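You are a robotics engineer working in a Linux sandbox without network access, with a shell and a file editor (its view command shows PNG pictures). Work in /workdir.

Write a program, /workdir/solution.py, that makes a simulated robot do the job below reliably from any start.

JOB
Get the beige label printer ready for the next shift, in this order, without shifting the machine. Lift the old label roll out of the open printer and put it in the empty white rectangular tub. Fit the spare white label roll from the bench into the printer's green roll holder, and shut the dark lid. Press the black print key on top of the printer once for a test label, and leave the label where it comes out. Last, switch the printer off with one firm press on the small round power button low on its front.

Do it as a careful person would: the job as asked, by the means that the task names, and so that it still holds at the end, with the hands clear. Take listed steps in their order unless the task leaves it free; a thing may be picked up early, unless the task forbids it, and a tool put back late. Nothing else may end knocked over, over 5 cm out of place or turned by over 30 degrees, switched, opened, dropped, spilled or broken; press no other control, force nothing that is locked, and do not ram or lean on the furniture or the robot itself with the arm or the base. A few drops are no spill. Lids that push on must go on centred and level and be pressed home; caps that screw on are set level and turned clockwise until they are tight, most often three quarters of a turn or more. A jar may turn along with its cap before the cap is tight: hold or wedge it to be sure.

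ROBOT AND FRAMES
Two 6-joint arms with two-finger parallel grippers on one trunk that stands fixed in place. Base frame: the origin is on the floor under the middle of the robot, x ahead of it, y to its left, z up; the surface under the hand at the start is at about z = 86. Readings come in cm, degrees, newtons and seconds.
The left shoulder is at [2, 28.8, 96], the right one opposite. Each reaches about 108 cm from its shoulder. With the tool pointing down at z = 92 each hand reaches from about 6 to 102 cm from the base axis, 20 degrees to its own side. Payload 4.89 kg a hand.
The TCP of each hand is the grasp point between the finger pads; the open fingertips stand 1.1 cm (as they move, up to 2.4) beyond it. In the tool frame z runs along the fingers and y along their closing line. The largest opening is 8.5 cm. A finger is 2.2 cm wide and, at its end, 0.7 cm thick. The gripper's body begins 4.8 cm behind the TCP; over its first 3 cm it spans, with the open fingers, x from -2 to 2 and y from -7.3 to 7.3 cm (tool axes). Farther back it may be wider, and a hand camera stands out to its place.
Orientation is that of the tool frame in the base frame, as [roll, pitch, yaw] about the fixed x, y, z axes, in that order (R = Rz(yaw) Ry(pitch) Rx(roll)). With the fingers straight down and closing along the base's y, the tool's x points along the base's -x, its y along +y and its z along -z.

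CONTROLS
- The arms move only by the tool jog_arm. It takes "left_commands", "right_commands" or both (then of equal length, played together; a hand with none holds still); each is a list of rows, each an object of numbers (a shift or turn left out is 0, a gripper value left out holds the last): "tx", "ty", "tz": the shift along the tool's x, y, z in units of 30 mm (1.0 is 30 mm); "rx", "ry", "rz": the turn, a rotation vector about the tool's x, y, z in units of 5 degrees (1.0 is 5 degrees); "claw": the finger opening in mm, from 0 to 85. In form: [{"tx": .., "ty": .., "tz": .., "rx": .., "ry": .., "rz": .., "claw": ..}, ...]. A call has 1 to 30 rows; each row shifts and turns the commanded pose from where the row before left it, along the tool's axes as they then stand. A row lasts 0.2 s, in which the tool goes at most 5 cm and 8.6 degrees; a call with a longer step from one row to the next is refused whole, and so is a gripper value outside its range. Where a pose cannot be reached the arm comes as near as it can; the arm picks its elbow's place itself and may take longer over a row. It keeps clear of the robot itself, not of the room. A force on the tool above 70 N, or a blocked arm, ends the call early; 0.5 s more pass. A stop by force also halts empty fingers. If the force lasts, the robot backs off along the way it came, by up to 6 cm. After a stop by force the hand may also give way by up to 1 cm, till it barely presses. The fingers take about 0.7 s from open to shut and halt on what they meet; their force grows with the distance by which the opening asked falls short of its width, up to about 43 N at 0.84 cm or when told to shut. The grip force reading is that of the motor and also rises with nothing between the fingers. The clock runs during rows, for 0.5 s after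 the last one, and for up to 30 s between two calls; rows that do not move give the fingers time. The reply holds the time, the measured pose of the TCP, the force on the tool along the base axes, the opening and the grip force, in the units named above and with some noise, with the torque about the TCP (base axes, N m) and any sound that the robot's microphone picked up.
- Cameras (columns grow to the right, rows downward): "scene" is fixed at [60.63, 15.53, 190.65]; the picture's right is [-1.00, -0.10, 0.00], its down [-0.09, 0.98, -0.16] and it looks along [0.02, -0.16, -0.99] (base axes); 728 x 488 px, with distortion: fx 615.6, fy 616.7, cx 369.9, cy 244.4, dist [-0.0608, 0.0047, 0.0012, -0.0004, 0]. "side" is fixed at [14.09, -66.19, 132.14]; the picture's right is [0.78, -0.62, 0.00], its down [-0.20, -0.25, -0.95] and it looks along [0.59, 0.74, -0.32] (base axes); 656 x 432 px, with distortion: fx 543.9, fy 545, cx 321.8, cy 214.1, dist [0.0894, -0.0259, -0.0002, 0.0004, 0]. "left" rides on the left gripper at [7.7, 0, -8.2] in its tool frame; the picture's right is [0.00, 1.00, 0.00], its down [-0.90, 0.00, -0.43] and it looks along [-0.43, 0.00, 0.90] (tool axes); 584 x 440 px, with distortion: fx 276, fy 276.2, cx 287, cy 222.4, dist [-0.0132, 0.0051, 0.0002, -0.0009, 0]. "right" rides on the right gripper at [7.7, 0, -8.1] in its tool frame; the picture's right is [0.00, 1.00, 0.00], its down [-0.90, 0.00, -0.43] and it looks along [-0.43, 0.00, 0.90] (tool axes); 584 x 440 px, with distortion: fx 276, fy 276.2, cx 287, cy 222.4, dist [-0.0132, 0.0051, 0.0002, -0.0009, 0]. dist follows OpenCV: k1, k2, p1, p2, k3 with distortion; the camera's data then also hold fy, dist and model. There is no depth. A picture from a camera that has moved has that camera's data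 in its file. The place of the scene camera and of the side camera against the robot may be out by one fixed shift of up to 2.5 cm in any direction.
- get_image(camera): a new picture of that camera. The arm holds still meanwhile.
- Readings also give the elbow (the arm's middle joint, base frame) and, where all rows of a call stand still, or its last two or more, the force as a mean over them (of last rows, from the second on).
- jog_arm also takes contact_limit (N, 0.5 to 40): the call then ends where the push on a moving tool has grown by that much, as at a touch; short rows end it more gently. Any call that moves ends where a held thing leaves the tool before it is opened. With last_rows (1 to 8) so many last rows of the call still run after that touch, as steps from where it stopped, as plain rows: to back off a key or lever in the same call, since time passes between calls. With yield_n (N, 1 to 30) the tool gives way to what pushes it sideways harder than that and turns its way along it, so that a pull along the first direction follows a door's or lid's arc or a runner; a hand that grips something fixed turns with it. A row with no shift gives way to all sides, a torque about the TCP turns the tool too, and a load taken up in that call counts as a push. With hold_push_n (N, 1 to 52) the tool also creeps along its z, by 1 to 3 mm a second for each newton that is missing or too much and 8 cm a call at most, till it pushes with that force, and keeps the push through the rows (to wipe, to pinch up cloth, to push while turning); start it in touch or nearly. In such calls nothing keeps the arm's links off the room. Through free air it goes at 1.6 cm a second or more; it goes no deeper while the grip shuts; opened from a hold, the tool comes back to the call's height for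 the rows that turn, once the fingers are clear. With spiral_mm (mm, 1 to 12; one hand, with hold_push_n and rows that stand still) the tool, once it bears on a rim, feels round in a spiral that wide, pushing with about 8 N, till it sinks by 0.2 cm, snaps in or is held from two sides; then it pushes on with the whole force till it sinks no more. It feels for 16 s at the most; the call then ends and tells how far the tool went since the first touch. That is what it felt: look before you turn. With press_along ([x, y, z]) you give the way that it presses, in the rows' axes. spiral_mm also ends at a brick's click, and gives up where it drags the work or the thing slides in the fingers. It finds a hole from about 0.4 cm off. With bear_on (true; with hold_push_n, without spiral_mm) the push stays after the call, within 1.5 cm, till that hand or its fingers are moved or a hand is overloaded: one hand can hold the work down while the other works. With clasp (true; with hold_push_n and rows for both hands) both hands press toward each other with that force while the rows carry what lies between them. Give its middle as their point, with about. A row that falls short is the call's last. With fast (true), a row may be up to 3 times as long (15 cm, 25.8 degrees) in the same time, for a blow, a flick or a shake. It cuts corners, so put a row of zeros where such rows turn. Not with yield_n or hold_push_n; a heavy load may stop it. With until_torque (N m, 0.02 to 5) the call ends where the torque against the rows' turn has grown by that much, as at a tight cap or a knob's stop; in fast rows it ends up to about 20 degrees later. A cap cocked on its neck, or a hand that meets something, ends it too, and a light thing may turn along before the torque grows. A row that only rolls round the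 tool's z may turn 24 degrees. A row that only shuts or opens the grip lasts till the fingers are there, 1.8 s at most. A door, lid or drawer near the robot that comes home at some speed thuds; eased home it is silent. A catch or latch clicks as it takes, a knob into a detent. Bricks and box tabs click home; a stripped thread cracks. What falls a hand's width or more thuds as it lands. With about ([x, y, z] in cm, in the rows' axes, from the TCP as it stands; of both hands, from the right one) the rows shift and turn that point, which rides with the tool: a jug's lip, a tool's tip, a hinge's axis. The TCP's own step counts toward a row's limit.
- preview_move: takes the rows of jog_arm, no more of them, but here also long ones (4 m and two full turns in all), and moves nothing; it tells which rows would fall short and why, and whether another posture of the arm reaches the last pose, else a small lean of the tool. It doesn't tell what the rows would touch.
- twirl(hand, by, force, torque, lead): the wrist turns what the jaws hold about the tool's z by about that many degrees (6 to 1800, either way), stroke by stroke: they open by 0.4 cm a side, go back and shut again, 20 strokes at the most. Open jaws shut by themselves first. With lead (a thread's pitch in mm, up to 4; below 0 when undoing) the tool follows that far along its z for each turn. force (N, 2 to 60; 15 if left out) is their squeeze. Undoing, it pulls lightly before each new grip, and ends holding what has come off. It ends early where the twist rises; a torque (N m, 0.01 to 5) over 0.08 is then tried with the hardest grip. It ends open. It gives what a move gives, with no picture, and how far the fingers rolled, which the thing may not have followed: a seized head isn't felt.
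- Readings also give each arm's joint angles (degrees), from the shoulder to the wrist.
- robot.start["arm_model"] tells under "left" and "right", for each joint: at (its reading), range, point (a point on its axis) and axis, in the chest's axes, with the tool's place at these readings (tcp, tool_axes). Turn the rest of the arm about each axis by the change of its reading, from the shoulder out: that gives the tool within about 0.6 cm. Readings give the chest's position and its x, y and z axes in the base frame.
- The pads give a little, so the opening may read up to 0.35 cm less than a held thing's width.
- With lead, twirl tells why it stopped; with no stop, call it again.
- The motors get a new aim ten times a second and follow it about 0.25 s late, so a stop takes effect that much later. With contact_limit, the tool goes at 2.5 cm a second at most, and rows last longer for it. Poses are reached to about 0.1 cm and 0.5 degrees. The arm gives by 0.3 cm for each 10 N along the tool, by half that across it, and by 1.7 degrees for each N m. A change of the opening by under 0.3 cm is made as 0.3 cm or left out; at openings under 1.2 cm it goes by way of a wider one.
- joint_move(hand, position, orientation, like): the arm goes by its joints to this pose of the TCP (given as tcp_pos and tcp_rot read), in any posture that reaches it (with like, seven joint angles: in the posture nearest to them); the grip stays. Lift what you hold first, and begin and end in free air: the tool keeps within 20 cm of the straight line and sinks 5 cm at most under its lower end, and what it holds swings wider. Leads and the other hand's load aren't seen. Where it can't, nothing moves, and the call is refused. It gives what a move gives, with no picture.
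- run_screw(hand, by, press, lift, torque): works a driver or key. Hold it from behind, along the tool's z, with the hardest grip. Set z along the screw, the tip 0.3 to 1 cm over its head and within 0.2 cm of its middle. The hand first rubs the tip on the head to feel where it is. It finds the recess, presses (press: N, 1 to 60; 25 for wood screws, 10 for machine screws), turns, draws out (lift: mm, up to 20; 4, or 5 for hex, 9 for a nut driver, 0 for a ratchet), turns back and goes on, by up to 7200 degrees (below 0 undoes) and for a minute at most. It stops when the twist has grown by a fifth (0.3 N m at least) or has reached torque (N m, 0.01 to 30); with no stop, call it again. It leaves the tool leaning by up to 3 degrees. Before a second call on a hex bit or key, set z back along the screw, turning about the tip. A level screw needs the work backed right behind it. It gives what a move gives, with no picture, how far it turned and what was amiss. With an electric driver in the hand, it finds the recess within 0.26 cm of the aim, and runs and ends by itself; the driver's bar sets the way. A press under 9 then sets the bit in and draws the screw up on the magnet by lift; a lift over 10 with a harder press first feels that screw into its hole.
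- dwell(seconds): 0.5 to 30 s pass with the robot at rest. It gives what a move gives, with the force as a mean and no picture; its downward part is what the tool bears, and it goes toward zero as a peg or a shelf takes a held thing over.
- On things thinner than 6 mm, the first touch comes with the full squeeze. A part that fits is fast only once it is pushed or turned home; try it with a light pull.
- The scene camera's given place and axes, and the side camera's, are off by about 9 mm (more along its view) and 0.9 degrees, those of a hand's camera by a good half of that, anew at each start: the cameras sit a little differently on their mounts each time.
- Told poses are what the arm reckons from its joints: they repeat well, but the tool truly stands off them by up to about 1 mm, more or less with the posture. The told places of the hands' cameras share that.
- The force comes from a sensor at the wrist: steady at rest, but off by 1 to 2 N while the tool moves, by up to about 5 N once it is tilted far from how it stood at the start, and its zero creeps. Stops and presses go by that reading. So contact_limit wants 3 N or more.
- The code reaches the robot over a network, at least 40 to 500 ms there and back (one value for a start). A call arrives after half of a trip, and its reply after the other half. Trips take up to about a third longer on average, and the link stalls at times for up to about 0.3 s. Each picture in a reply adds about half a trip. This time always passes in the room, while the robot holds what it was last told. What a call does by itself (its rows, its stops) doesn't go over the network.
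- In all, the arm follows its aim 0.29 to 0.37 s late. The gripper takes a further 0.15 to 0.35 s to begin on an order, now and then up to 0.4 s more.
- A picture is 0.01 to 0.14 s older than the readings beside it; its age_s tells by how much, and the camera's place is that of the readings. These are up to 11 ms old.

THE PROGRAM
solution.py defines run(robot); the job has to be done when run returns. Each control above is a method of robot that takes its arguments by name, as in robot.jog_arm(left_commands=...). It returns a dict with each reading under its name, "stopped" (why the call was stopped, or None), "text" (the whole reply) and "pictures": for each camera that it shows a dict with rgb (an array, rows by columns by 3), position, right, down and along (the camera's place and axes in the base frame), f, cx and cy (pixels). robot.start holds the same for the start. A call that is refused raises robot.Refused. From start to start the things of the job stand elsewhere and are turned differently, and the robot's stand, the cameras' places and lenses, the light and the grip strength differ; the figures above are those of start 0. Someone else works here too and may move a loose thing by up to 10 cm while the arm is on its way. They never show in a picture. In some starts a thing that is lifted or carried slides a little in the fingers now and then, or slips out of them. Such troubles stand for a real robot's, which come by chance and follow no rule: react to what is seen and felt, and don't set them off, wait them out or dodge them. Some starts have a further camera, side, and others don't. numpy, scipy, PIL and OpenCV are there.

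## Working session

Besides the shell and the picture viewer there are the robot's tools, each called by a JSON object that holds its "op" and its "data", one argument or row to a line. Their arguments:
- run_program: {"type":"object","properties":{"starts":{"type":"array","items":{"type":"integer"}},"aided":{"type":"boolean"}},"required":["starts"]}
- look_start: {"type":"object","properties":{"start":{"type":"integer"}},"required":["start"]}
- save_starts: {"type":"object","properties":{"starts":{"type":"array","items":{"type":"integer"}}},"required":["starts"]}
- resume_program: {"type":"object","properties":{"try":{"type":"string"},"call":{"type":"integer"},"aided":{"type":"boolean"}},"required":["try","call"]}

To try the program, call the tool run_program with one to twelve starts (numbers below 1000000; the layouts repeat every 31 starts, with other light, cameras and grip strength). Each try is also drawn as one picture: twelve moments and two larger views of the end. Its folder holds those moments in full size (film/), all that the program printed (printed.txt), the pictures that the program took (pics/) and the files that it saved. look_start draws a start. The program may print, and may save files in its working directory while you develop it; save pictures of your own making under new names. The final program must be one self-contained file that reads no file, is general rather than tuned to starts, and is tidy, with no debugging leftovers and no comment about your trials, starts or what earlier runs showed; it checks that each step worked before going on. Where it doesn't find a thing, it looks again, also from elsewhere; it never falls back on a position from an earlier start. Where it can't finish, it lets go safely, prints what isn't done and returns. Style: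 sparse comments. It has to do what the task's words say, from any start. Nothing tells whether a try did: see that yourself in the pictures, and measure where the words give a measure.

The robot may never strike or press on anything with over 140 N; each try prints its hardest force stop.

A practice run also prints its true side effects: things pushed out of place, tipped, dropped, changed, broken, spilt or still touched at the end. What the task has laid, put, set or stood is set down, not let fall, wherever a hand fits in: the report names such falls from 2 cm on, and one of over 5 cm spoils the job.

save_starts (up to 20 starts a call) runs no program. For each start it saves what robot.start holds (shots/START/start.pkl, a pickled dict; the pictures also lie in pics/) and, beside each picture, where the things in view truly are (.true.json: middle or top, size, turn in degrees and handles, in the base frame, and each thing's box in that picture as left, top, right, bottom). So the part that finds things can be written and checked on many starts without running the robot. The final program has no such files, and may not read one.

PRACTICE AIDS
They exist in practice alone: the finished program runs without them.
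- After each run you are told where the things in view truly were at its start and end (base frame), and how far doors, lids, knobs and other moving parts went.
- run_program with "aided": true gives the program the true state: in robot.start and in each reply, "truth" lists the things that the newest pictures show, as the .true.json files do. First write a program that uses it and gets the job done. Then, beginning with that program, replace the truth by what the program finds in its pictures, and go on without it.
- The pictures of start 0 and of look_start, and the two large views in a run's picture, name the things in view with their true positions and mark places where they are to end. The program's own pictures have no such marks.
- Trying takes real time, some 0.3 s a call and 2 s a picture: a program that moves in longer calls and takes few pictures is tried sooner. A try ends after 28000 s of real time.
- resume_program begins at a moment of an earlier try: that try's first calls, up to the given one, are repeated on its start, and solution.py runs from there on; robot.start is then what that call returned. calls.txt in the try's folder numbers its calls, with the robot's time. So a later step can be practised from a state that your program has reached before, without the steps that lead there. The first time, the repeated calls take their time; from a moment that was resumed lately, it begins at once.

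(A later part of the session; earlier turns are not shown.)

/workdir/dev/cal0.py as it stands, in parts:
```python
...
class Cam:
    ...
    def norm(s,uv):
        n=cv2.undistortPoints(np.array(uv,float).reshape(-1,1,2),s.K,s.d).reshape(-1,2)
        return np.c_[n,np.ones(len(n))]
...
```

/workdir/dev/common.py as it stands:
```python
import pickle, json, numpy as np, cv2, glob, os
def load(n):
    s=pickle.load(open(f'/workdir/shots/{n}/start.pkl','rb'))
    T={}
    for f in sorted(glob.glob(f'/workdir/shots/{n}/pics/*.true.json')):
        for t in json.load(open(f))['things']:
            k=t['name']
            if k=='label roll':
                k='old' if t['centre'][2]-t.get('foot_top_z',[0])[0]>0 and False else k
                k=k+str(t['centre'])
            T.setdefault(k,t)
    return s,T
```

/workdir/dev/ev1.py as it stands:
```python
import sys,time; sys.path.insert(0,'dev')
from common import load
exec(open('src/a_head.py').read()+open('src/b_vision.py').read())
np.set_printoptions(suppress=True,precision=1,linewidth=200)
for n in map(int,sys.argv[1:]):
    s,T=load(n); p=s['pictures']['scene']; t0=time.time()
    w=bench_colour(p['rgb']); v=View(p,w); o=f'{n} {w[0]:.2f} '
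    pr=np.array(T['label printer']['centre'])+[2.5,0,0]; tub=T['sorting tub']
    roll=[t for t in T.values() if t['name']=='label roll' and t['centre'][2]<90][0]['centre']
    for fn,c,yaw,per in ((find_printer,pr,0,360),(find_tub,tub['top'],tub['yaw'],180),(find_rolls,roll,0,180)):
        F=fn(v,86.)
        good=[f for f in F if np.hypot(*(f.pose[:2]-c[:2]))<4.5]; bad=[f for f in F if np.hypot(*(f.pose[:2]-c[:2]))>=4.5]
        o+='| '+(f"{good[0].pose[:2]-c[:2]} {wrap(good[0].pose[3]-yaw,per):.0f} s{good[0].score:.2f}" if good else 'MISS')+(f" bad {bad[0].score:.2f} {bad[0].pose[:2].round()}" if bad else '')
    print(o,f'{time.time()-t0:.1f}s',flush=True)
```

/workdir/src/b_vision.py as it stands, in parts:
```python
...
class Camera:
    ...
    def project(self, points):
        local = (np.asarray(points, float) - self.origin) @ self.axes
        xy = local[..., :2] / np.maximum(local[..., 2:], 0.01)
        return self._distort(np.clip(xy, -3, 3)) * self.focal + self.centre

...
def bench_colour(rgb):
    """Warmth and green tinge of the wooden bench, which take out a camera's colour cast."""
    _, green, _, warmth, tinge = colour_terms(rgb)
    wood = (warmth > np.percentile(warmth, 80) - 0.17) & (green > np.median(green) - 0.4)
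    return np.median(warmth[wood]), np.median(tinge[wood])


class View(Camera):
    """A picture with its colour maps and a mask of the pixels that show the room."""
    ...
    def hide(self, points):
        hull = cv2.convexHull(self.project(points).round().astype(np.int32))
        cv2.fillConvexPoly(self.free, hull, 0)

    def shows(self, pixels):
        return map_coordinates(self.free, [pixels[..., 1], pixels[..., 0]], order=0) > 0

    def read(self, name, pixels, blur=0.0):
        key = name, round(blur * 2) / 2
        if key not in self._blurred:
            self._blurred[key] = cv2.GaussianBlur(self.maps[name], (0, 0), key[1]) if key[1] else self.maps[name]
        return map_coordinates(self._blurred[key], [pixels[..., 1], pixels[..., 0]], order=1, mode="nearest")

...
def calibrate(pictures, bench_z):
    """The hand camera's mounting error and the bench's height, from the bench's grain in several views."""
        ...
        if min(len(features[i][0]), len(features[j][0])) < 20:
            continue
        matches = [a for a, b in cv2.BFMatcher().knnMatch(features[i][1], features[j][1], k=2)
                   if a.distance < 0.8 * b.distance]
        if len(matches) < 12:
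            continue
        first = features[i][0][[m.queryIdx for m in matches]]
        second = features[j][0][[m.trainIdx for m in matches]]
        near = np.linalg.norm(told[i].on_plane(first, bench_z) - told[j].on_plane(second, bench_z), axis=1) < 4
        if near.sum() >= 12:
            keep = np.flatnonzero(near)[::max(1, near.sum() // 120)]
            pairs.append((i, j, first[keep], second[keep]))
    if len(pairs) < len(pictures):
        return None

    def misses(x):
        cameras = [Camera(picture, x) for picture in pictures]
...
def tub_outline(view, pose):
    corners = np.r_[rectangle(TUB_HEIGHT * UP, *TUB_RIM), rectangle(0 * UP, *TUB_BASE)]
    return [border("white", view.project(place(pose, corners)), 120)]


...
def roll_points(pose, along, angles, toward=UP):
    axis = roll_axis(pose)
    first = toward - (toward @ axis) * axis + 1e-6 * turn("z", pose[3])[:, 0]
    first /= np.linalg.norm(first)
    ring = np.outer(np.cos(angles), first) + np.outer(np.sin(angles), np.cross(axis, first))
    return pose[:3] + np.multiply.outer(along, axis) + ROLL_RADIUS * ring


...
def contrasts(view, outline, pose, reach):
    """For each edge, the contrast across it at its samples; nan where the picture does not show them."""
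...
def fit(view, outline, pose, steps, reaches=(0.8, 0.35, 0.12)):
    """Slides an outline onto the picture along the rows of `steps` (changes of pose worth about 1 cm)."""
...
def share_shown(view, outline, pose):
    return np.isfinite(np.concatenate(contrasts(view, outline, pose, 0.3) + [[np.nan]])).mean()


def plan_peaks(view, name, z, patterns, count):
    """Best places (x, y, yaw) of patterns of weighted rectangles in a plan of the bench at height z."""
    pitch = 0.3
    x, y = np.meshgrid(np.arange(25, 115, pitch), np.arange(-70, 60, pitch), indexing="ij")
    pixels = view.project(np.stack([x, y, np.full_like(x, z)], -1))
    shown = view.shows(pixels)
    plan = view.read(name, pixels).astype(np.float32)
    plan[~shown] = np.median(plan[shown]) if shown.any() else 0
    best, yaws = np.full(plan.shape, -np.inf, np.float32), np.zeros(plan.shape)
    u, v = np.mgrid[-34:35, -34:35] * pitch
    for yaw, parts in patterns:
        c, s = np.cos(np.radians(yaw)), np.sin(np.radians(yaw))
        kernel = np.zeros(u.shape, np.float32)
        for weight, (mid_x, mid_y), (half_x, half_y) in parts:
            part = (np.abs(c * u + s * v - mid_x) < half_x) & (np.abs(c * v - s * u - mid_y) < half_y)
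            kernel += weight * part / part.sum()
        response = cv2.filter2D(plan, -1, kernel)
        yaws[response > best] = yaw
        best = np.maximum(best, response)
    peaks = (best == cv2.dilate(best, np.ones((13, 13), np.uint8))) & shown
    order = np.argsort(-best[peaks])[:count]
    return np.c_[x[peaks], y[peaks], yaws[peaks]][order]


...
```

View /workdir/view/m.png

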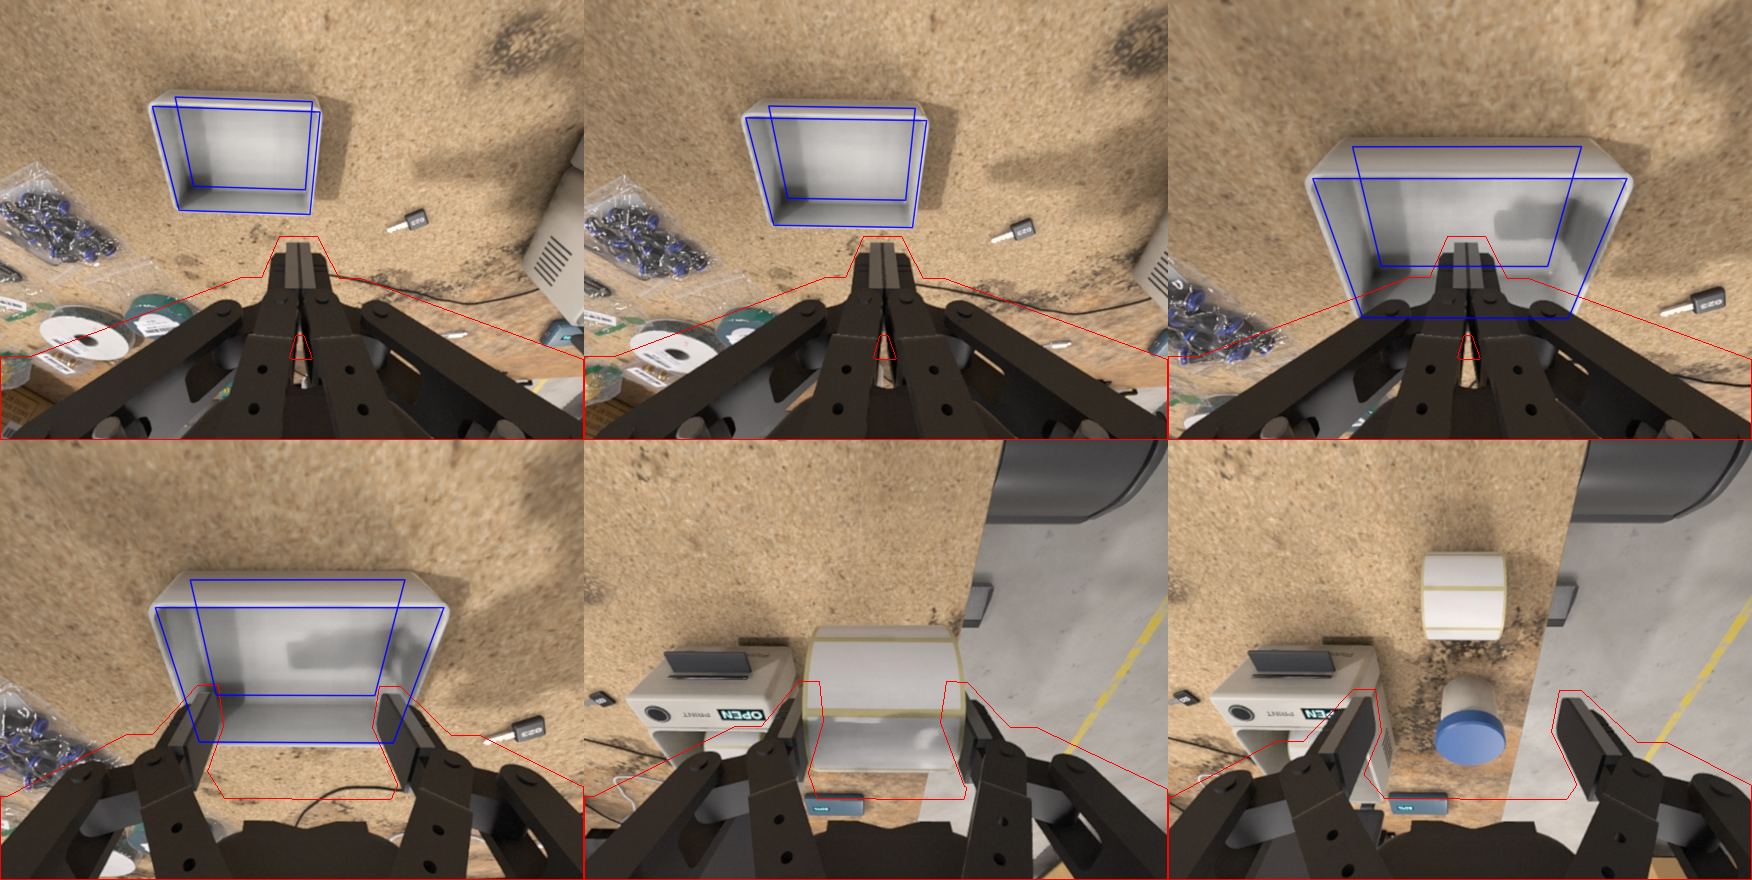

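```bash
cd /workdir && cat > src/a_head.py <<'E'
"""Change a label printer's roll, shut its lid, print a test label and switch it off.

Lengths are in cm, angles in degrees, forces in N. The printer's frame lies on the bench
under the middle of the roll holder, with x toward the back of the machine and z up.
"""
import itertools
from collections import namedtuple

import cv2
import numpy as np
from numpy.linalg import norm
from scipy.ndimage import map_coordinates
from scipy.optimize import least_squares, minimize
from scipy.spatial.transform import Rotation

NOMINAL_BENCH_Z = 86.0
TRAVEL_HEIGHT = 17.5

ROLL_RADIUS, ROLL_WIDTH, LABEL_WIDTH = 3.6, 6.2, 5.8
TUB_HALF, TUB_HEIGHT, TUB_FLOOR = (5.0, 6.5), 4.0, 0.3

BODY_CENTRE, BODY_HALF = np.array([-1.7, 0.0, 0.0]), (9.6, 6.5)
HOLDER = np.array([0.0, 0.0, 4.4])
PRINT_KEY = np.array([-9.2, -4.0, 8.85])
POWER_KEY = np.array([-11.25, -4.0, 2.5])
DISPLAY = np.array([-9.2, 3.9, 8.6])
SHELF = np.array([-12.3, 0.0, 5.3])
HINGE = np.array([8.0, 0.0, 9.0])
LID_LENGTH, LID_THICKNESS = 15.2, 1.2

CAMERA = np.array([7.7, 0.0, -8.2])
UP = np.array([0.0, 0.0, 1.0])

Found = namedtuple("Found", "pose score")


class Trouble(Exception):
    """A step did not work."""


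def turn(axes, degrees):
    return Rotation.from_euler(axes, degrees, degrees=True).as_matrix()


def wrap(angle, period):
    return (angle + period / 2) % period - period / 2


def apart(first, second):
    return norm(first[:2] - second[:2])


def place(pose, points):
    """Points of a thing at pose (x, y, z, yaw, ...) in the base frame."""
    return np.asarray(points, float) @ turn("z", pose[3]).T + pose[:3]


def local(pose, point):
    return (point[:3] - pose[:3]) @ turn("z", pose[3])


def rectangle(centre, half_x, half_y):
    corners = np.array([(-1, -1, 0), (1, -1, 0), (1, 1, 0), (-1, 1, 0)])
    return np.asarray(centre) + corners * (half_x, half_y, 0)


def circle(centre, radius, count=24):
    angles = np.linspace(0, 2 * np.pi, count, endpoint=False)
    return np.asarray(centre) + radius * np.c_[np.cos(angles), np.sin(angles), np.zeros(count)]


E
python3 - <<'E'
s=open('/workdir/src/b_vision.py').read()
s=s.replace('np.linalg.norm','norm')
s=s.replace("local = (np.asarray(points, float) - self.origin) @ self.axes\n        xy = local[..., :2] / np.maximum(local[..., 2:], 0.01)","rays = (np.asarray(points, float) - self.origin) @ self.axes\n        xy = rays[..., :2] / np.maximum(rays[..., 2:], 0.01)")
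s=s.replace("np.r_[rectangle(TUB_HEIGHT * UP, *TUB_RIM), rectangle(0 * UP, *TUB_BASE)]","np.r_[rectangle(TUB_HEIGHT * UP, *TUB_HALF), rectangle(0 * UP, *TUB_HALF)]")
i=s.index('def plan_peaks')
s=s[:i]+'''def plan_peaks(view, name, z, patterns, count, fill=1):
    """Best places (x, y, yaw) of patterns of weighted rectangles in a plan of the bench at height z."""
    pitch = 0.3
    x, y = np.meshgrid(np.arange(30, 115, pitch), np.arange(-70, 60, pitch), indexing="ij")
    pixels = view.project(np.stack([x, y, np.full_like(x, z)], -1))
    shown = view.shows(pixels)
    plan = view.read(name, pixels).astype(np.float32)
    plan[~shown] = np.median(plan[shown]) if shown.any() else 0
    plan = cv2.morphologyEx(plan, cv2.MORPH_CLOSE, np.ones((fill, fill), np.uint8))
    best, yaws = np.full(plan.shape, -np.inf, np.float32), np.zeros(plan.shape)
    u, v = np.mgrid[-36:37, -36:37] * pitch
    for yaw, parts in patterns:
        c, s = np.cos(np.radians(yaw)), np.sin(np.radians(yaw))
        kernel = np.zeros(u.shape, np.float32)
        for weight, (mid_x, mid_y), (half_x, half_y) in parts:
            part = (np.abs(c * u + s * v - mid_x) < half_x) & (np.abs(c * v - s * u - mid_y) < half_y)
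            kernel += weight * part / part.sum()
        response = cv2.filter2D(plan, -1, kernel)
        yaws[response > best] = yaw
        best = np.maximum(best, response)
    peaks = (best == cv2.dilate(best, np.ones((13, 13), np.uint8))) & shown
    order = np.argsort(-best[peaks])[:count]
    return np.c_[x[peaks], y[peaks], yaws[peaks]][order]


# ---------------------------------------------------------------- finding the things

def on_bench(yaw_step):
    return np.diag([1.0, 1.0, 0.0, yaw_step])[[0, 1, 3]]


def ranked(found):
    return sorted(found, key=lambda f: -f.score)


def fit_printer(view, pose):
    steps = on_bench(10.0)
    steps[2, :2] = np.radians(10.0) * turn("z", pose[3])[:2, 1] * -DISPLAY[0]
    pose = fit(view, printer_outline, pose, steps, (0.45, 0.25, 0.1)).pose
    key, display, shelf = contrasts(view, printer_outline, pose, 0.15)
    if not np.isfinite(np.r_[key, display]).all():
        return Found(pose, 0.0)
    second = np.nanmax([np.percentile(key, 35), np.percentile(shelf, 35)])
    return Found(pose, min(np.percentile(display, 35), second))


def find_printer(view, bench_z):
    key, display, panel = (0, -4), (0, 3.9), (0, 0)
    parts = [(1, key, (0.8, 0.8)), (-0.7, key, (1.8, 1.9)), (1.5, display, (0.8, 2.1)),
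             (-1.3, display, (1.6, 2.5)), (-0.5, panel, (1.6, 1.5))]
    patterns = [(yaw, parts) for yaw in range(-60, 61, 6)]
    peaks = [peak for fill in (1, 5) for peak in plan_peaks(view, "dark", bench_z + DISPLAY[2], patterns, 6, fill)]
    parts = [(1, display, (0.6, 1.8)), (-1, display, (2.0, 2.6))]
    peaks += list(plan_peaks(view, "cyan", bench_z + DISPLAY[2], [(yaw, parts) for yaw, _ in patterns], 3))
    return ranked(fit_printer(view, np.r_[place(np.array([x, y, bench_z, yaw]), [-DISPLAY[0], 0, 0]), yaw])
                  for x, y, yaw in peaks)


def fit_tub(view, pose):
    pose = fit(view, tub_outline, pose, on_bench(9.0), (0.5, 0.2)).pose
    rim = contrasts(view, tub_outline, pose, 0.3)[0]
    return Found(pose, np.nanpercentile(rim, 20) if np.isfinite(rim).mean() > 0.6 else 0.0)


def find_tub(view, bench_z):
    parts = [(2, (0, 0), TUB_HALF), (-2, (0, 0), np.add(TUB_HALF, 2.2))]
    patterns = [(yaw, parts) for yaw in range(0, 180, 12)]
    found = []
    for x, y, yaw in plan_peaks(view, "white", bench_z + TUB_HEIGHT * 0.6, patterns, 6):
        starts = [fit(view, tub_outline, [x, y, bench_z, yaw + extra], on_bench(9.0), (1.2,))
                  for extra in (0, 45, 90, 135)]
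        found.append(fit_tub(view, ranked(starts)[0].pose))
    return ranked(found)


ROLL_ON_BENCH = np.c_[on_bench(15.0), np.zeros(3)]
ROLL_FREE = np.diag([1.0, 1.0, 1.5, 15.0, 15.0])


def fit_roll(view, pose, steps=ROLL_ON_BENCH, reaches=(0.4, 0.12)):
    found = fit(view, roll_outline, pose, steps, reaches)
    return found if share_shown(view, roll_outline, found.pose) > 0.5 else Found(found.pose, 0.0)


def find_rolls(view, bench_z):
    patterns = [(0, [(2, (0, 0), (2.6, 2.6)), (-2, (0, 0), (5.0, 5.0))])]
    found = []
    for name, z, lean, yaws in (("white", ROLL_RADIUS, 0, range(0, 180, 30)), ("yellow", ROLL_WIDTH / 2, 90, [0])):
        for x, y, _ in plan_peaks(view, name, bench_z + z + 2, patterns, 7 if lean == 0 else 3):
            starts = [fit(view, roll_outline, [x, y, bench_z + z, yaw, lean], ROLL_ON_BENCH, (1.0,)) for yaw in yaws]
            found.append(fit_roll(view, ranked(starts)[0].pose))
    return ranked(found)


'''
open('/workdir/src/b_vision.py','w').write(s)
E
python3 dev/ev1.py $(seq 0 39) 2>&1 | cut -c1-170
```

```text
0 0.42 | [ 1. -1.] -0 s0.50 bad 0.06 [45.  6.]| [ 1.3 -1.1] 0 s0.68 bad 0.01 [94.  9.]| [ 0.9 -0.8] 0 s0.60 bad 0.26 [77.  6.] 4.2s
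1 0.48 | [-1.4 -0.8] -0 s0.52 bad 0.04 [122. -17.]| [-1.5 -1. ] -0 s0.51 bad 0.13 [ 71. -47.]| [-1.5 -0.4] -0 s0.59 bad 0.47 [78. 15.] 3.8s
2 0.30 | [-0.3 -0.2] -1 s0.52 bad 0.07 [ 36. -35.]| [-0.7  0.2] -1 s0.64 bad 0.00 [94. 10.]| [-0.2  0.2] -0 s0.61 bad 0.34 [75.  7.] 3.7s
3 0.47 | [-0.3 -1.4] -1 s0.50 bad 0.02 [ 51. -28.]| [-0.5 -1.6] 1 s0.60 bad 0.18 [ 71. -57.]| [-0.3 -0.9] 0 s0.64 bad 0.24 [ 72. -39.] 4.0s
4 0.34 | [ 0.2 -0.3] 0 s0.51 bad 0.09 [86.  9.]| [ 0.7 -0.7] 0 s0.13 bad 0.00 [28.  8.]| [-0.1  0. ] 1 s0.53 bad 0.39 [ 78. -10.] 4.1s
5 0.46 | [2.9 0.8] 0 s0.52 bad 0.03 [114.  12.]| [3.1 0.6] 0 s0.74 bad 0.00 [110. -37.]| [2.7 1.1] 1 s0.61 bad 0.39 [29. 23.] 4.1s
6 0.45 | [0.9 0.3] -1 s0.46 bad 0.03 [ 43. -24.]| [ 0.9 -0. ] -0 s0.56 bad 0.14 [ 73. -56.]| [0.7 0.9] 1 s0.55 bad 0.38 [72.  2.] 4.0s
7 0.35 | [ 2.  -0.5] -1 s0.49 bad 0.08 [89.  4.]| [ 1.8 -0.5] -0 s0.51 bad 0.02 [30. 34.]| [2.1 0.1] -0 s0.51 bad 0.32 [ 98. -48.] 4.2s
8 0.42 | [ 1.3 -0.2] -0 s0.51 bad 0.14 [82.  4.]| [ 1.5 -0.9] -1 s0.00 bad 0.00 [115. -40.]| [1.1 0.1] -0 s0.61 bad 0.31 [39. 37.] 4.3s
9 0.43 | [-0.9 -1.3] 1 s0.48 bad 0.07 [123. -15.]| [-0.5 -2.3] 1 s0.58 bad 0.19 [ 72. -48.]| [-1.4 -1.2] 2 s0.55 bad 0.24 [44. 42.] 4.1s
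10 0.46 | [-1.2  1.8] -1 s0.46 bad 0.06 [85. 24.]| [-1.5  1.6] -1 s0.55 bad 0.10 [88. 15.]| [-1.2  2.8] 1 s0.52 bad 0.35 [75.  9.] 4.2s
11 0.38 | [-0.4 -1. ] -1 s0.44 bad 0.14 [80.  8.]| [-0.7 -0.7] -1 s0.80 bad 0.00 [34. 45.]| [-0.3 -0.5] -1 s0.57 bad 0.40 [68. -7.] 3.8s
12 0.43 | [1.2 0.2] -0 s0.52 bad 0.11 [ 46. -16.]| [ 1.2 -0.2] 0 s0.59 bad 0.00 [ 30. -28.]| [1.  0.3] -0 s0.53 bad 0.28 [77. 12.] 4.0s
13 0.45 | [0.2 0.1] -1 s0.18 bad 0.04 [114. -32.]| [-0.2 -0.5] -1 s0.42 bad 0.00 [ 97. -56.]| [0.2 1. ] -1 s0.52 bad 0.34 [76. 12.] 3.9s
14 0.43 | [1.  1.1] -0 s0.55 bad 0.07 [89. 29.]| [ 1.4 -0. ] 0 s0.20 bad 0.00 [29. 15.]| [0.7 1.6] 1 s0.57 bad 0.39 [ 64. -30.] 3.7s
15 0.50 | [1.3 0.9] -1 s0.56 bad 0.08 [89. 29.]| [1.2 0.7] -0 s0.59 bad 0.00 [28. 15.]| [1.2 1.7] -0 s0.61 bad 0.42 [42. 44.] 4.0s
16 0.35 | [-0.7  0.3] -1 s0.56 bad 0.07 [91.  8.]| [-0.6 -0. ] -0 s0.15 bad 0.02 [91. 14.]| [-0.9  1.1] -1 s0.55 bad 0.45 [84. 11.] 3.7s
17 0.40 | [0.9 0.6] 0 s0.45 bad 0.04 [40.  6.]| [1.5 0.3] 1 s0.64 bad 0.00 [29. -0.]| [0.6 0.7] 1 s0.57 bad 0.31 [77.  7.] 3.7s
18 0.37 | [-1.  -0.4] -1 s0.51 bad 0.08 [43.  4.]| [-1.  -0.5] 0 s0.71 bad 0.00 [93.  9.]| [-1.1  0.1] 0 s0.61 bad 0.34 [ 63. -15.] 3.7s
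19 0.40 | [0.9 1.5] -0 s0.64 bad 0.10 [89. 25.]| [0.6 0.3] -0 s0.54 bad 0.00 [28. 17.]| [0.6 2.4] 2 s0.57 bad 0.42 [77.  8.] 3.6s
20 0.48 | [-0.  -0.5] -1 s0.55 bad 0.06 [39.  4.]| [ 0.2 -0.8] 0 s0.49 bad 0.00 [89.  6.]| [-0.2  0.1] 0 s0.57 bad 0.46 [80.  5.] 3.8s
21 0.43 | [1.2 0.7] -0 s0.49 bad 0.05 [84. 29.]| [1.2 0.5] -0 s0.09 bad 0.00 [85. 19.]| [1.1 1.2] 1 s0.46 bad 0.39 [61. -7.] 3.9s
22 0.45 | [1.5 1.4] -1 s0.64 bad 0.06 [85. 24.]| [1.2 1.3] -1 s0.79 bad 0.06 [84. 15.]| [1.5 2.2] -0 s0.61 bad 0.39 [ 67. -32.] 3.8s
23 0.46 | [ 1.2 -0.9] -1 s0.50 bad 0.03 [117.  10.]| [ 0.9 -0.9] -1 s0.64 bad 0.01 [95.  9.]| [ 1.2 -0.3] 0 s0.54 bad 0.38 [61. 41.] 3.9s
24 0.43 | [ 0.6 -0.1] -0 s0.47 bad 0.15 [86. 10.]| [ 1.1 -1.1] 0 s0.18 bad 0.12 [ 78. -50.]| [0.3 0.4] 2 s0.52 bad 0.36 [77. 12.] 3.5s
25 0.46 | [-2.4  2.1] 2 s0.49 bad 0.08 [87. 16.]| [-1.1  1.7] 2 s0.68 bad 0.00 [ 29. -48.]| [-3.   1.6] 1 s0.57 bad 0.27 [ 95. -45.] 3.8s
26 0.48 | [1.4 0.8] -1 s0.67 bad 0.19 [49. 52.]| [ 1.  -0.4] 0 s0.35 bad 0.00 [ 29. -44.]| [1.3 1.5] -1 s0.61 bad 0.42 [ 63. -34.] 3.5s
27 0.44 | [ 0.5 -0.2] -1 s0.53 bad 0.09 [87. 23.]| [ 0.2 -0.7] -1 s0.70 bad 0.04 [55. 42.]| [0.4 0.5] -1 s0.55 bad 0.37 [41. 38.] 3.5s
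28 0.38 | [1.1 0.6] 0 s0.54 bad 0.11 [89. 10.]| [1.1 0.3] 0 s0.67 bad 0.02 [93. 14.]| [1.  0.9] 0 s0.55 bad 0.42 [ 67. -22.] 3.5s
29 0.44 | [0.8 1.2] -1 s0.48 bad 0.06 [84. 24.]| [0.7 0.8] -0 s0.69 bad 0.00 [113. -39.]| [0.8 1.8] 0 s0.54 bad 0.34 [72.  8.] 3.6s
30 0.36 | [-0.2  0.7] -1 s0.38 bad 0.08 [118. -40.]| [-0.3  0.7] -0 s0.25 bad 0.07 [ 76. -54.]| [-0.2  1.6] -0 s0.48 bad 0.40 [39. 47.] 3.8s
31 0.48 | [ 0.7 -0.5] -2 s0.44 bad 0.03 [43. 16.]| [ 0.4 -1. ] -1 s0.64 bad 0.01 [39. 42.]| [0.8 0.3] 0 s0.56 bad 0.22 [ 93. -46.] 3.7s
32 0.51 | [1.2 0.3] -0 s0.41 bad 0.16 [124. -22.]| [ 1.  -0.3] 0 s0.70 bad 0.12 [86. 18.]| [0.7 1. ] 3 s0.49 bad 0.26 [ 90. -42.] 3.8s
33 0.44 | [2.2 0.7] -1 s0.52 bad 0.05 [91. 12.]| [2.  0.2] -0 s0.03 bad 0.00 [ 30. -25.]| [2.  1.5] -2 s0.52 bad 0.44 [ 67. -18.] 3.6s
34 0.39 | [1.2 0. ] 0 s0.46 bad 0.05 [ 99. -57.]| [ 2.  -1.6] -0 s0.49 bad 0.06 [85.  7.]| [0.7 0.7] 3 s0.47 bad 0.25 [ 92. -53.] 3.8s
35 0.48 | [0.5 0.1] -2 s0.43 bad 0.06 [ 46. -23.]| [0.3 0.4] -1 s0.58 bad 0.00 [ 27. -10.]| [0.7 0.6] -0 s0.41 bad 0.31 [ 31. -11.] 3.7s
36 0.44 | [1.  0.3] -0 s0.59 bad 0.06 [87.  8.]| [1.2 0.2] 0 s0.87 bad 0.00 [77. 14.]| [0.9 0.6] 0 s0.62 bad 0.45 [81. 11.] 3.6s
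37 0.44 | [ 0.3 -2.5] -1 s0.53 bad 0.02 [ 39. -11.]| [ 0.3 -2.5] -0 s0.70 bad 0.01 [83.  6.]| [ 0.4 -2.4] -0 s0.65 bad 0.43 [ 63. -25.] 3.6s
38 0.48 | [1.3 0.6] -1 s0.50 bad 0.08 [45.  9.]| [1.2 0.5] -0 s0.55 bad 0.00 [96. 11.]| [1.3 1.2] 0 s0.55 bad 0.22 [112. -34.] 3.7s
39 0.46 | [-0.6  1.2] -0 s0.55 bad 0.03 [123. -24.]| [-0.4  0.9] 0 s0.59 bad 0.04 [82. 15.]| [-0.7  1.5] -1 s0.60 bad 0.44 [79. 12.] 3.7s
```

```bash
cd /workdir && cat > src/c_arms.py <<'E'
# ---------------------------------------------------------------- the arms
# A tool pose is a pair (position, axes); a path is a list of tool poses.

def tool(yaw=0.0, tilt=0.0, roll=0.0):
    """Axes of a tool whose fingers lean by `tilt` from straight down toward the heading `yaw`."""
    return turn("yz", [-tilt, yaw]) @ np.diag([-1.0, 1.0, -1.0]) @ turn("z", roll)


def fingertip(width):
    """How far the fingertips stand beyond the TCP at an opening."""
    return np.interp(width, (0, 3, 6.2, 7.6, 8.5), (2.4, 2.3, 1.85, 1.45, 1.1))


def touching(point, direction, axes):
    """The TCP at which shut fingers that move along `direction` first touch a point."""
    corners = rectangle((0, 0, fingertip(0)), 1.1, 0.7) @ axes.T
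    lead = corners @ direction
    return point - corners[lead > lead.max() - 0.02].mean(0)


def viewpoint(point, axes, distance):
    """The tool pose whose camera has a point above the fingers in its picture."""
    return point[:3] - axes @ (CAMERA + distance * np.array([-0.2, 0.0, 0.98])), axes


def rows_along(start, path, step, spin_step=8.0):
    rows = []
    for (first, axes), (last, last_axes) in zip([start, *path], path):
        spin = Rotation.from_matrix(axes.T @ last_axes).as_rotvec(degrees=True)
        count = int(np.ceil(max(norm(last - first) / step, norm(spin) / spin_step) - 1e-6))
        for i in range(count):
            now = axes @ Rotation.from_rotvec(spin * i / count, degrees=True).as_matrix()
            values = np.r_[now.T @ (last - first) / 3, spin / 5] / count
            rows.append(dict(zip(("tx", "ty", "tz", "rx", "ry", "rz"), values.tolist())))
    return rows


STILL = {"tx": 0.0}


class Hand:
    """One arm with its gripper and camera. `load` is the middle of a held roll in the tool frame."""

    def __init__(self, robot, name, readings):
        self.robot, self.name, self.readings = robot, name, readings
        self.shoulder = np.array(robot.start["arm_model"][name]["point"][0])
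        self.fix = self.wood = self.load = None

    @property
    def pose(self):
        return np.array(self.readings[self.name + "_tcp_pos"]), turn("xyz", self.readings[self.name + "_tcp_rot"])

    @property
    def width(self):
        return self.readings[self.name + "_gripper_width"]

    def nearest_yaw(self, point, yaw, period):
        heading = np.degrees(np.arctan2(*(point[:2] - self.shoulder[:2])[::-1]))
        return heading + wrap(yaw - heading, period)

    def reaches(self, *path):
        rows = rows_along(self.pose, path, 60.0, 90.0) or [STILL]
        return "fall short" not in self.robot.preview_move(**{self.name + "_commands": rows})["text"]

    def play(self, rows, **options):
        for i in range(0, len(rows), 30):
            reply = self.robot.jog_arm(**{self.name + "_commands": rows[i:i + 30]}, **options)
            self.readings.update(reply)
            if self.load is not None and (self.width < ROLL_WIDTH - 0.7 or "left the tool" in str(reply["stopped"])):
                self.load = None
                raise Trouble("the roll slipped out of the fingers")
            if reply["stopped"]:
                break
        return reply

    def move(self, *path, step=3.0, **options):
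        """Follows a path through free air."""
        for _ in range(2):
            stopped = self.play(rows_along(self.pose, path, step) + [STILL], **options)["stopped"]
            miss = norm(self.pose[0] - path[-1][0])
            if stopped or miss > 1.5:
                raise Trouble(f"the {self.name} hand did not get there ({stopped or 'out of reach'})")
            if miss < 0.12:
                return
            path = path[-1:]

    def shift(self, offset, **options):
        self.move((self.pose[0] + offset, self.pose[1]), **options)

    def feel(self, position, step, limit):
        """Moves toward a position and tells whether a touch ended the move."""
        rows = rows_along(self.pose, [(position, self.pose[1])], step)
        return bool(self.play(rows + [STILL], contact_limit=limit)["stopped"])

    def grip(self, width):
        self.load = None
        self.play([{"claw": 10.0 * width}])
        self.play([STILL])

    def picture(self):
        return self.robot.get_image(camera=self.name)["pictures"][self.name]

    def look(self):
        view = View(self.picture(), self.wood, self.fix)
        position, axes = self.pose
        tip, gap = fingertip(self.width), self.width / 2
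        finger = np.r_[rectangle((0, gap + 0.6, tip), 1.2, 0.45), rectangle((0, gap + 0.9, tip - 4), 1.2, 0.7)]
        link = np.r_[rectangle((0, gap + 1.2, tip - 3.8), 1.5, 1.0), rectangle((0, 4.6, -6), 2.0, 3.2)]
        for part, side in itertools.product((finger, link, rectangle((0, 3, -6), 3, 5)), (-1, 1)):
            view.hide(position + part * (1, side, 1) @ axes.T)
        return view

    def held_roll(self):
        position, axes = self.pose
        return np.r_[position + axes @ self.load, np.degrees(np.arctan2(-axes[0, 1], axes[1, 1])), 0.0]

    def look_past_load(self):
        """A view with the held roll blanked out; the roll is measured anew, as it may have slid."""
        view = self.look()
        if self.load is not None:
            position, axes = self.pose
            steps = np.c_[axes.T[[0, 2]], np.zeros((2, 2))]
            found = fit(view, roll_outline, self.held_roll(), steps, (0.5, 0.2, 0.08))
            if found.score > HELD_SCORE:
                self.load = (found.pose[:3] - position) @ axes
            angles = np.linspace(0, 2 * np.pi, 24)
            roll = self.held_roll()
            rims = np.concatenate([roll_points(roll, side * ROLL_WIDTH / 2, angles) for side in (-1, 1)])
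            view.hide(roll[:3] + 1.04 * (rims - roll[:3]))
        return view


E
cat > src/d_job.py <<'E'
# ---------------------------------------------------------------- the job

def roll_in_fingers(tilt):
    """Where a roll lies in the tool frame when the fingertips stay clear of the holder's side plates."""
    height = 1.45 + 1.1 * np.sin(np.radians(tilt))
    return np.array([0.0, 0.0, fingertip(ROLL_WIDTH)]) - height * UP @ tool(0, tilt)


class Job:
    def __init__(self, robot):
        self.robot, self.readings = robot, dict(robot.start)
        self.left, self.right = (Hand(robot, name, self.readings) for name in ("left", "right"))
        self.bench_z = NOMINAL_BENCH_Z
        self.printer = self.tub = self.spare = None

    # ---- getting about

    def way_up(self, position):
        """From a place up to travelling height and then out in front of the open lid."""
        above = np.r_[position[:2], max(position[2], self.bench_z + TRAVEL_HEIGHT)]
        if self.printer is None:
            return [above]
        behind, back = max(local(self.printer, above)[0] + 5.0, 0.0), turn("z", self.printer[3])[:, 0]
        return [above - min(behind, 3.0) * back, above - behind * back]

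    def travel(self, hand, position, axes):
        start, start_axes = hand.pose
        path = [(p, start_axes) for p in self.way_up(start)] + [(p, axes) for p in self.way_up(position)[::-1]]
        hand.move(*path, (position, axes), step=3.5 if hand.load is None else 2.0)

    def park(self, hand):
        position = np.array([40.0, hand.shoulder[1], self.bench_z + 30])
        if norm(hand.pose[0] - position) > 1:
            self.travel(hand, position, tool())

    def take_up(self, hand):
        self.park(self.right if hand is self.left else self.left)
        return hand

    def hand_beside(self, pose):
        return self.left if local(self.printer, pose)[1] > 0 else self.right

    # ---- looking

    def calibrate_cameras(self):
        hands = self.left, self.right
        for x in (56.0, 50.0, 62.0):
            pictures = {hand: [] for hand in hands}
            for yaw, tilt, distance in ((0, -10, 33), (40, 8, 28), (15, 35, 30), (-15, 35, 30), (-40, 8, 28)):
                poses = [viewpoint(np.array([x, y, self.bench_z]), tool(yaw, tilt), distance) for y in (14, -22)]
                rows = [rows_along(hand.pose, [pose], 3.5) for hand, pose in zip(hands, poses)]
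                left, right = (part + [STILL] * (max(map(len, rows)) + 1 - len(part)) for part in rows)
                self.readings.update(self.robot.jog_arm(left_commands=left[:30], right_commands=right[:30]))
                for hand in hands:
                    pictures[hand].append(hand.picture())
            for hand in hands:
                hand.wood = np.median([bench_colour(p["rgb"][:int(p["cy"])]) for p in pictures[hand]], axis=0)
                if hand.fix is None:
                    hand.fix = calibrate(pictures[hand], self.bench_z)
            if all(hand.fix is not None for hand in hands):
                self.bench_z = np.mean([hand.fix[6] for hand in hands])
                return
        raise Trouble("the hand cameras could not be calibrated")

    def look_at(self, hand, point, distance, yaw=0.0):
        for tilt in (5, 18, 30, 42):
            position, axes = viewpoint(point, tool(yaw, tilt), distance)
            position[2] = max(position[2], self.bench_z + TRAVEL_HEIGHT)
            if hand.reaches((position, axes)):
                self.travel(hand, position, axes)
                return hand.look_past_load()
        return None

    def hints(self, finder, pictures):
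        found = [f for name in ("scene", "side") if name in pictures
                 for f in finder(View(pictures[name], bench_colour(pictures[name]["rgb"])))[:2]]
        return [f.pose for f in found if f.score > HINT_SCORE]

    def places_to_look(self, finder, guess):
        yield from self.hints(finder, self.robot.start["pictures"]) if guess is None else [guess]
        self.park(self.left)
        self.park(self.right)
        yield from self.hints(finder, self.robot.get_image(camera="scene")["pictures"])
        for x, y in itertools.product((55, 78), (28, 5, -18, -40)):
            yield np.array([x, y, self.bench_z])

    def seek(self, name, finder, least_score, guess, look):
        """A thing's pose from close by: at the guess, where the fixed cameras suggest, or anywhere on the bench."""
        for spot in self.places_to_look(finder, guess):
            for _ in range(3):
                view = look(spot)
                found = [f for f in finder(view) if f.score > least_score] if view else []
                if not found:
                    break
                if apart(found[0].pose, spot) < 4:
                    return found[0].pose, view
                spot = found[0].pose
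        raise Trouble(f"the {name} is not to be seen")

    def seek_printer(self, hand):
        def look(spot):
            pose = np.r_[spot[:2], self.bench_z, spot[3] if len(spot) > 3 else 0.0]
            return self.look_at(hand, place(pose, (-6.5, 0, 8.6)), 20, pose[3])

        self.printer, view = self.seek("printer", lambda v: find_printer(v, self.bench_z), PRINTER_SCORE,
                                       self.printer, look)
        return view

    def off_printer(self, found):
        return [f for f in found if (np.abs(local(self.printer, f.pose) - BODY_CENTRE)[:2] > np.add(BODY_HALF, 2)).any()]

    def seek_tub(self, hand):
        def look(spot):
            return self.look_at(hand, np.r_[spot[:2] + (3.0 * (hand.load is not None), 0), self.bench_z + 2], 26)

        self.tub, view = self.seek("tub", lambda v: self.off_printer(find_tub(v, self.bench_z)), TUB_SCORE,
                                   self.tub, look)
        return view

    def seek_roll(self, hand, guess, other):
        def finder(view):
            return [f for f in self.off_printer(find_rolls(view, self.bench_z)) if apart(f.pose, other) > 6]

        def look(spot):
            return self.look_at(hand, np.r_[spot[:2], self.bench_z + ROLL_RADIUS], 23)

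        return self.seek("roll", finder, ROLL_SCORE, guess, look)[0]

    def roll_in_holder(self, view):
        seat = np.r_[place(self.printer, HOLDER), self.printer[3], 0.0]
        return fit_roll(view, seat, ROLL_FREE, (0.3, 0.1))

    # ---- handling a roll

    def first_reached(self, hand, centre, yaw, tilts, load=None):
        for tilt in tilts:
            axes = tool(yaw, tilt)
            position = centre - axes @ (roll_in_fingers(tilt) if load is None else load)
            if hand.reaches((position, axes), (position + HOVER * UP, axes), (self.way_up(position)[0], axes)):
                return tilt
        raise Trouble(f"the {hand.name} hand cannot reach")

    def pick(self, hand, roll, yaw, tilts):
        tilt = self.first_reached(hand, roll[:3], yaw, tilts)
        axes, load = tool(yaw, tilt), roll_in_fingers(tilt)
        hand.grip(OPENING)
        self.travel(hand, roll[:3] - axes @ load + 4 * UP, axes)
        seen = fit_roll(hand.look(), roll)
        if seen.score < ROLL_SCORE or apart(seen.pose, roll) > 0.7:
            raise Trouble("the roll is not where it was")
        if hand.feel(seen.pose[:3] - axes @ load, 0.5, 6):
            raise Trouble("the fingers met something")
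        hand.grip(0)
        if abs(hand.width - ROLL_WIDTH) > 0.45:
            raise Trouble("the fingers did not close on the roll's faces")
        hand.load = load
        hand.shift(HOVER * UP, step=0.5, contact_limit=8)

    def set_down(self, hand, centre):
        axes = hand.pose[1]
        position = centre - axes @ hand.load
        hand.move((position + HOVER * UP, axes))
        if not hand.feel(position + 0.7 * UP, 0.4, 6):
            hand.feel(position - 0.8 * UP, 0.1, 4)
        if hand.pose[0][2] > position[2] + 0.6:
            hand.move((position + HOVER * UP, axes), step=1.0)
            raise Trouble("the roll met something on its way down")
        hand.grip(OPENING)
        hand.shift(HOVER * UP, step=1.0)

    def hover_over(self, hand, centre, yaw, tilts):
        axes = tool(yaw, self.first_reached(hand, centre, yaw, tilts, hand.load))
        self.travel(hand, centre - axes @ hand.load + HOVER * UP, axes)
        return hand.look_past_load()

    # ---- the steps

    def survey(self):
        self.calibrate_cameras()
        self.seek_printer(self.take_up(self.left))

    def remove_old_roll(self):
        hand = self.take_up(self.right)
        self.seek_tub(hand)
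        view = self.seek_printer(hand)
        roll = self.roll_in_holder(view)
        self.pick(hand, np.r_[place(self.printer, HOLDER), self.printer[3], 0.0], self.printer[3], (10, 17, 24, 30))
        self.seek_tub(hand)
        centre = self.tub[:3] + (TUB_FLOOR + ROLL_RADIUS) * UP
        yaw = hand.nearest_yaw(centre, self.tub[3], 90)
        view = self.hover_over(hand, centre, yaw, (5, 18, 30))
        fit_tub(view, self.tub)
        self.set_down(hand, centre)
        view = self.look_at(hand, centre, 23)
        fit_roll(view, np.r_[centre, yaw, 0])

    def fit_spare_roll(self):
        hand = self.take_up(self.left)
        roll = self.seek_roll(hand, self.spare, self.tub)
        self.pick(hand, roll, hand.nearest_yaw(roll, roll[3], 180), (10, 20, 30))
        self.seek_printer(hand)
        centre = place(self.printer, HOLDER)
        view = self.hover_over(hand, centre, self.printer[3], (10, 17, 24, 30))
        fit_printer(view, self.printer)
        self.set_down(hand, centre)
        self.roll_in_holder(self.seek_printer(hand))

    def shut_lid(self):
        hand = self.take_up(self.left)
        axes = tool(self.printer[3], 40)
        angles = np.radians(np.arange(88, 15, -4))
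        along, across = np.c_[-np.cos(angles), 0 * angles, np.sin(angles)], np.c_[np.sin(angles), 0 * angles, np.cos(angles)]
        arc = place(self.printer, HINGE + LID_LENGTH * along + LID_THICKNESS * across) - axes @ (1.1, 0, 0.4)
        hand.grip(0)
        self.travel(hand, arc[0] + 4.5 * UP, axes)
        hand.move(*[(p, axes) for p in arc], step=1.2, contact_limit=12)
        shut = touching(place(self.printer, HINGE + (-13, 0, LID_THICKNESS)), -UP, axes)
        touched = hand.feel(shut + 0.6 * UP, 0.4, 8) or hand.feel(shut - 0.6 * UP, 0.1, 6)
        height = hand.pose[0][2] - shut[2]
        hand.shift(3 * UP)
        if not touched or abs(height) > 0.5:
            raise Trouble("the lid did not come down")
        self.seek_printer(hand)

    def press(self, hand, position, direction):
        """One even stroke onto a key and off again."""
        axes = hand.pose[1]
        hand.move((position - 0.7 * direction, axes), contact_limit=6)
        stroke = rows_along(hand.pose, [(position + 0.6 * direction, axes)], 0.06)
        back = rows_along((position, axes), [(position - 1.2 * direction, axes)], 0.4)
        return hand.play(stroke + back, contact_limit=5, last_rows=len(back))

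    def print_label(self):
        hand = self.take_up(self.left)
        axes = tool(self.printer[3], 12)
        position = touching(place(self.printer, PRINT_KEY), -UP, axes)
        self.travel(hand, position + 2 * UP, axes)
        self.press(hand, position, -UP)
        self.readings.update(self.robot.dwell(seconds=2))
        self.seek_printer(hand)

    def switch_off(self):
        hand = self.take_up(self.right)
        hand.grip(0)
        self.seek_printer(hand)
        frame = turn("z", self.printer[3])
        axes = tool(self.printer[3] + 45, 50, 70)
        position = touching(place(self.printer, POWER_KEY), frame[:, 0], axes)
        way = [(position + frame @ offset, axes) for offset in ((-10, -6, 12), (-5, -3, 3), (-1.2, 0, 0))]
        self.travel(hand, *way[0])
        hand.move(*way[1:], contact_limit=6)
        self.press(hand, position, frame[:, 0])
        hand.move(*way[::-1])
        self.look_at(hand, place(self.printer, (-6.5, 0, 8.6)), 20, self.printer[3])


def run(robot):
    job = Job(robot)
    for step in (job.survey, job.remove_old_roll, job.fit_spare_roll, job.shut_lid, job.print_label, job.switch_off):
        step()
    job.park(job.left)
    job.park(job.right)
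E
python3 - <<'E'
s=open('/workdir/src/a_head.py').read()
s=s.replace("TRAVEL_HEIGHT = 17.5\n","TRAVEL_HEIGHT, HOVER, OPENING = 17.5, 5.5, 7.6\nHINT_SCORE, PRINTER_SCORE, TUB_SCORE, ROLL_SCORE, HELD_SCORE = 0.02, 0.25, 0.15, 0.2, 0.1\n")
open('/workdir/src/a_head.py','w').write(s)
E
cat > src/z_debug.py <<'E'


# ================= development wrapper (not part of the final file)
import pickle as _pickle, time as _time, traceback as _tb
np.set_printoptions(suppress=True, precision=2, linewidth=200)
_L = open("log.txt", "w")
_S = {"truth": [], "n": 0, "step": "", "calls": 0}
def _log(*a):
    print(*a, file=_L, flush=True)
def _tr():
    return "; ".join(f"{t['name'][-4:]} {t.get('centre', t.get('top'))} {t.get('yaw')} {t.get('foot_top_z','') if 'roll' in t['name'] else ''}" for t in _S["truth"] if t["name"] in ("label roll", "sorting tub", "label printer"))
class _Robot:
    def __init__(s, r): s._r = r; s.start = r.start; s.Refused = r.Refused
    def __getattr__(s, k):
        f = getattr(s._r, k)
        def g(**kw):
            r = f(**kw); _S["calls"] += 1
            if "truth" in r: _S["truth"] = r["truth"]
            if k == "jog_arm":
                h = "left" if "left_commands" in kw else "right"
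                o = {a: b for a, b in kw.items() if "commands" not in a}
                if o or r["stopped"] or r.get("heard") or "claw" in kw[h + "_commands"][0]:
                    _log(f"  #{_S['calls']} t{r['t']} {h} {len(kw[h+'_commands'])} {o} -> {r[h+'_tcp_pos']} F{r[h+'_ft_force']} w{r[h+'_gripper_width']} {str(r['stopped'])[:40]} {r.get('heard','')}")
            return r
        return g
_pic = Hand.picture
def _picture(self):
    p = _pic(self); _S["n"] += 1
    name = f"v{_S['n']:02d}"
    _pickle.dump(dict(pic=p, truth=_S["truth"], pose=self.pose, width=self.width, fix=self.fix, wood=self.wood, load=self.load, hand=self.name, step=_S["step"], bench=_S["job"].bench_z), open(name + ".pkl", "wb"))
    cv2.imwrite(name + ".jpg", p["rgb"][..., ::-1])
    if self.fix is not None: _log(f" {name} #{_S['calls']} {self.name} {self.pose[0]} | {_tr()}")
    return p
Hand.picture = _picture
_depth = [0]
def _wrap(owner, name, show):
    f = getattr(owner, name) if isinstance(owner, type) else owner[name]
    def g(*a, **k):
        _depth[0] += not isinstance(owner, type)
        try: r = f(*a, **k)
        except Trouble as e:
            _log(f"   ! {name}: {e}"); raise
        finally: _depth[0] -= not isinstance(owner, type)
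        if not _depth[0]:
            s = show(r, *a)
            if s is not None: _log(f"   {name}: {s}")
        return r
    if isinstance(owner, type): setattr(owner, name, g)
    else: owner[name] = g
_f = lambda f: f"{np.round(f.pose, 2)} s{f.score:.2f}"
for _n in ("find_printer", "find_tub", "find_rolls"):
    _wrap(globals(), _n, lambda r, *a: " | ".join([_f(f) for f in r[:1]] + [_f(f) for f in r[1:] if apart(f.pose, r[0].pose) > 2][:1]))
for _n in ("fit_printer", "fit_tub", "fit_roll"):
    _wrap(globals(), _n, lambda r, *a: _f(r))
_wrap(globals(), "calibrate", lambda r, *a: r)
_wrap(Hand, "look_past_load", lambda r, h: h.load)
_wrap(Job, "first_reached", lambda r, *a: r)
for _n in ("pick", "set_down", "seek", "travel"):
    _wrap(Job, _n, lambda r, *a: None)
def _step(name):
    f = getattr(Job, name)
    def g(self, *a):
        _S["step"], _S["job"] = name, self; _log("==", name, "t", self.readings["t"], "call", _S["calls"]); return f(self, *a)
    setattr(Job, name, g)
for _n in ("survey", "remove_old_roll", "fit_spare_roll", "shut_lid", "print_label", "switch_off"): _step(_n)
_run = run
def run(robot):
    t0 = _time.time()
    try: _run(_Robot(robot))
    except Exception:
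        _log(_tb.format_exc()); print(_tb.format_exc()[-300:])
    _log("real time", _time.time() - t0, "cpu", _time.process_time())
E
cat > dev/build.sh <<'E'
#!/bin/sh
cd /workdir; cat src/a_head.py src/b_vision.py src/c_arms.py src/d_job.py > solution.py
for f in "$@"; do cat src/$f.py >> solution.py; done
python3 -m py_compile solution.py && wc -l solution.py
E
chmod +x dev/build.sh; dev/build.sh z_debug
```

```text
854 solution.py
```

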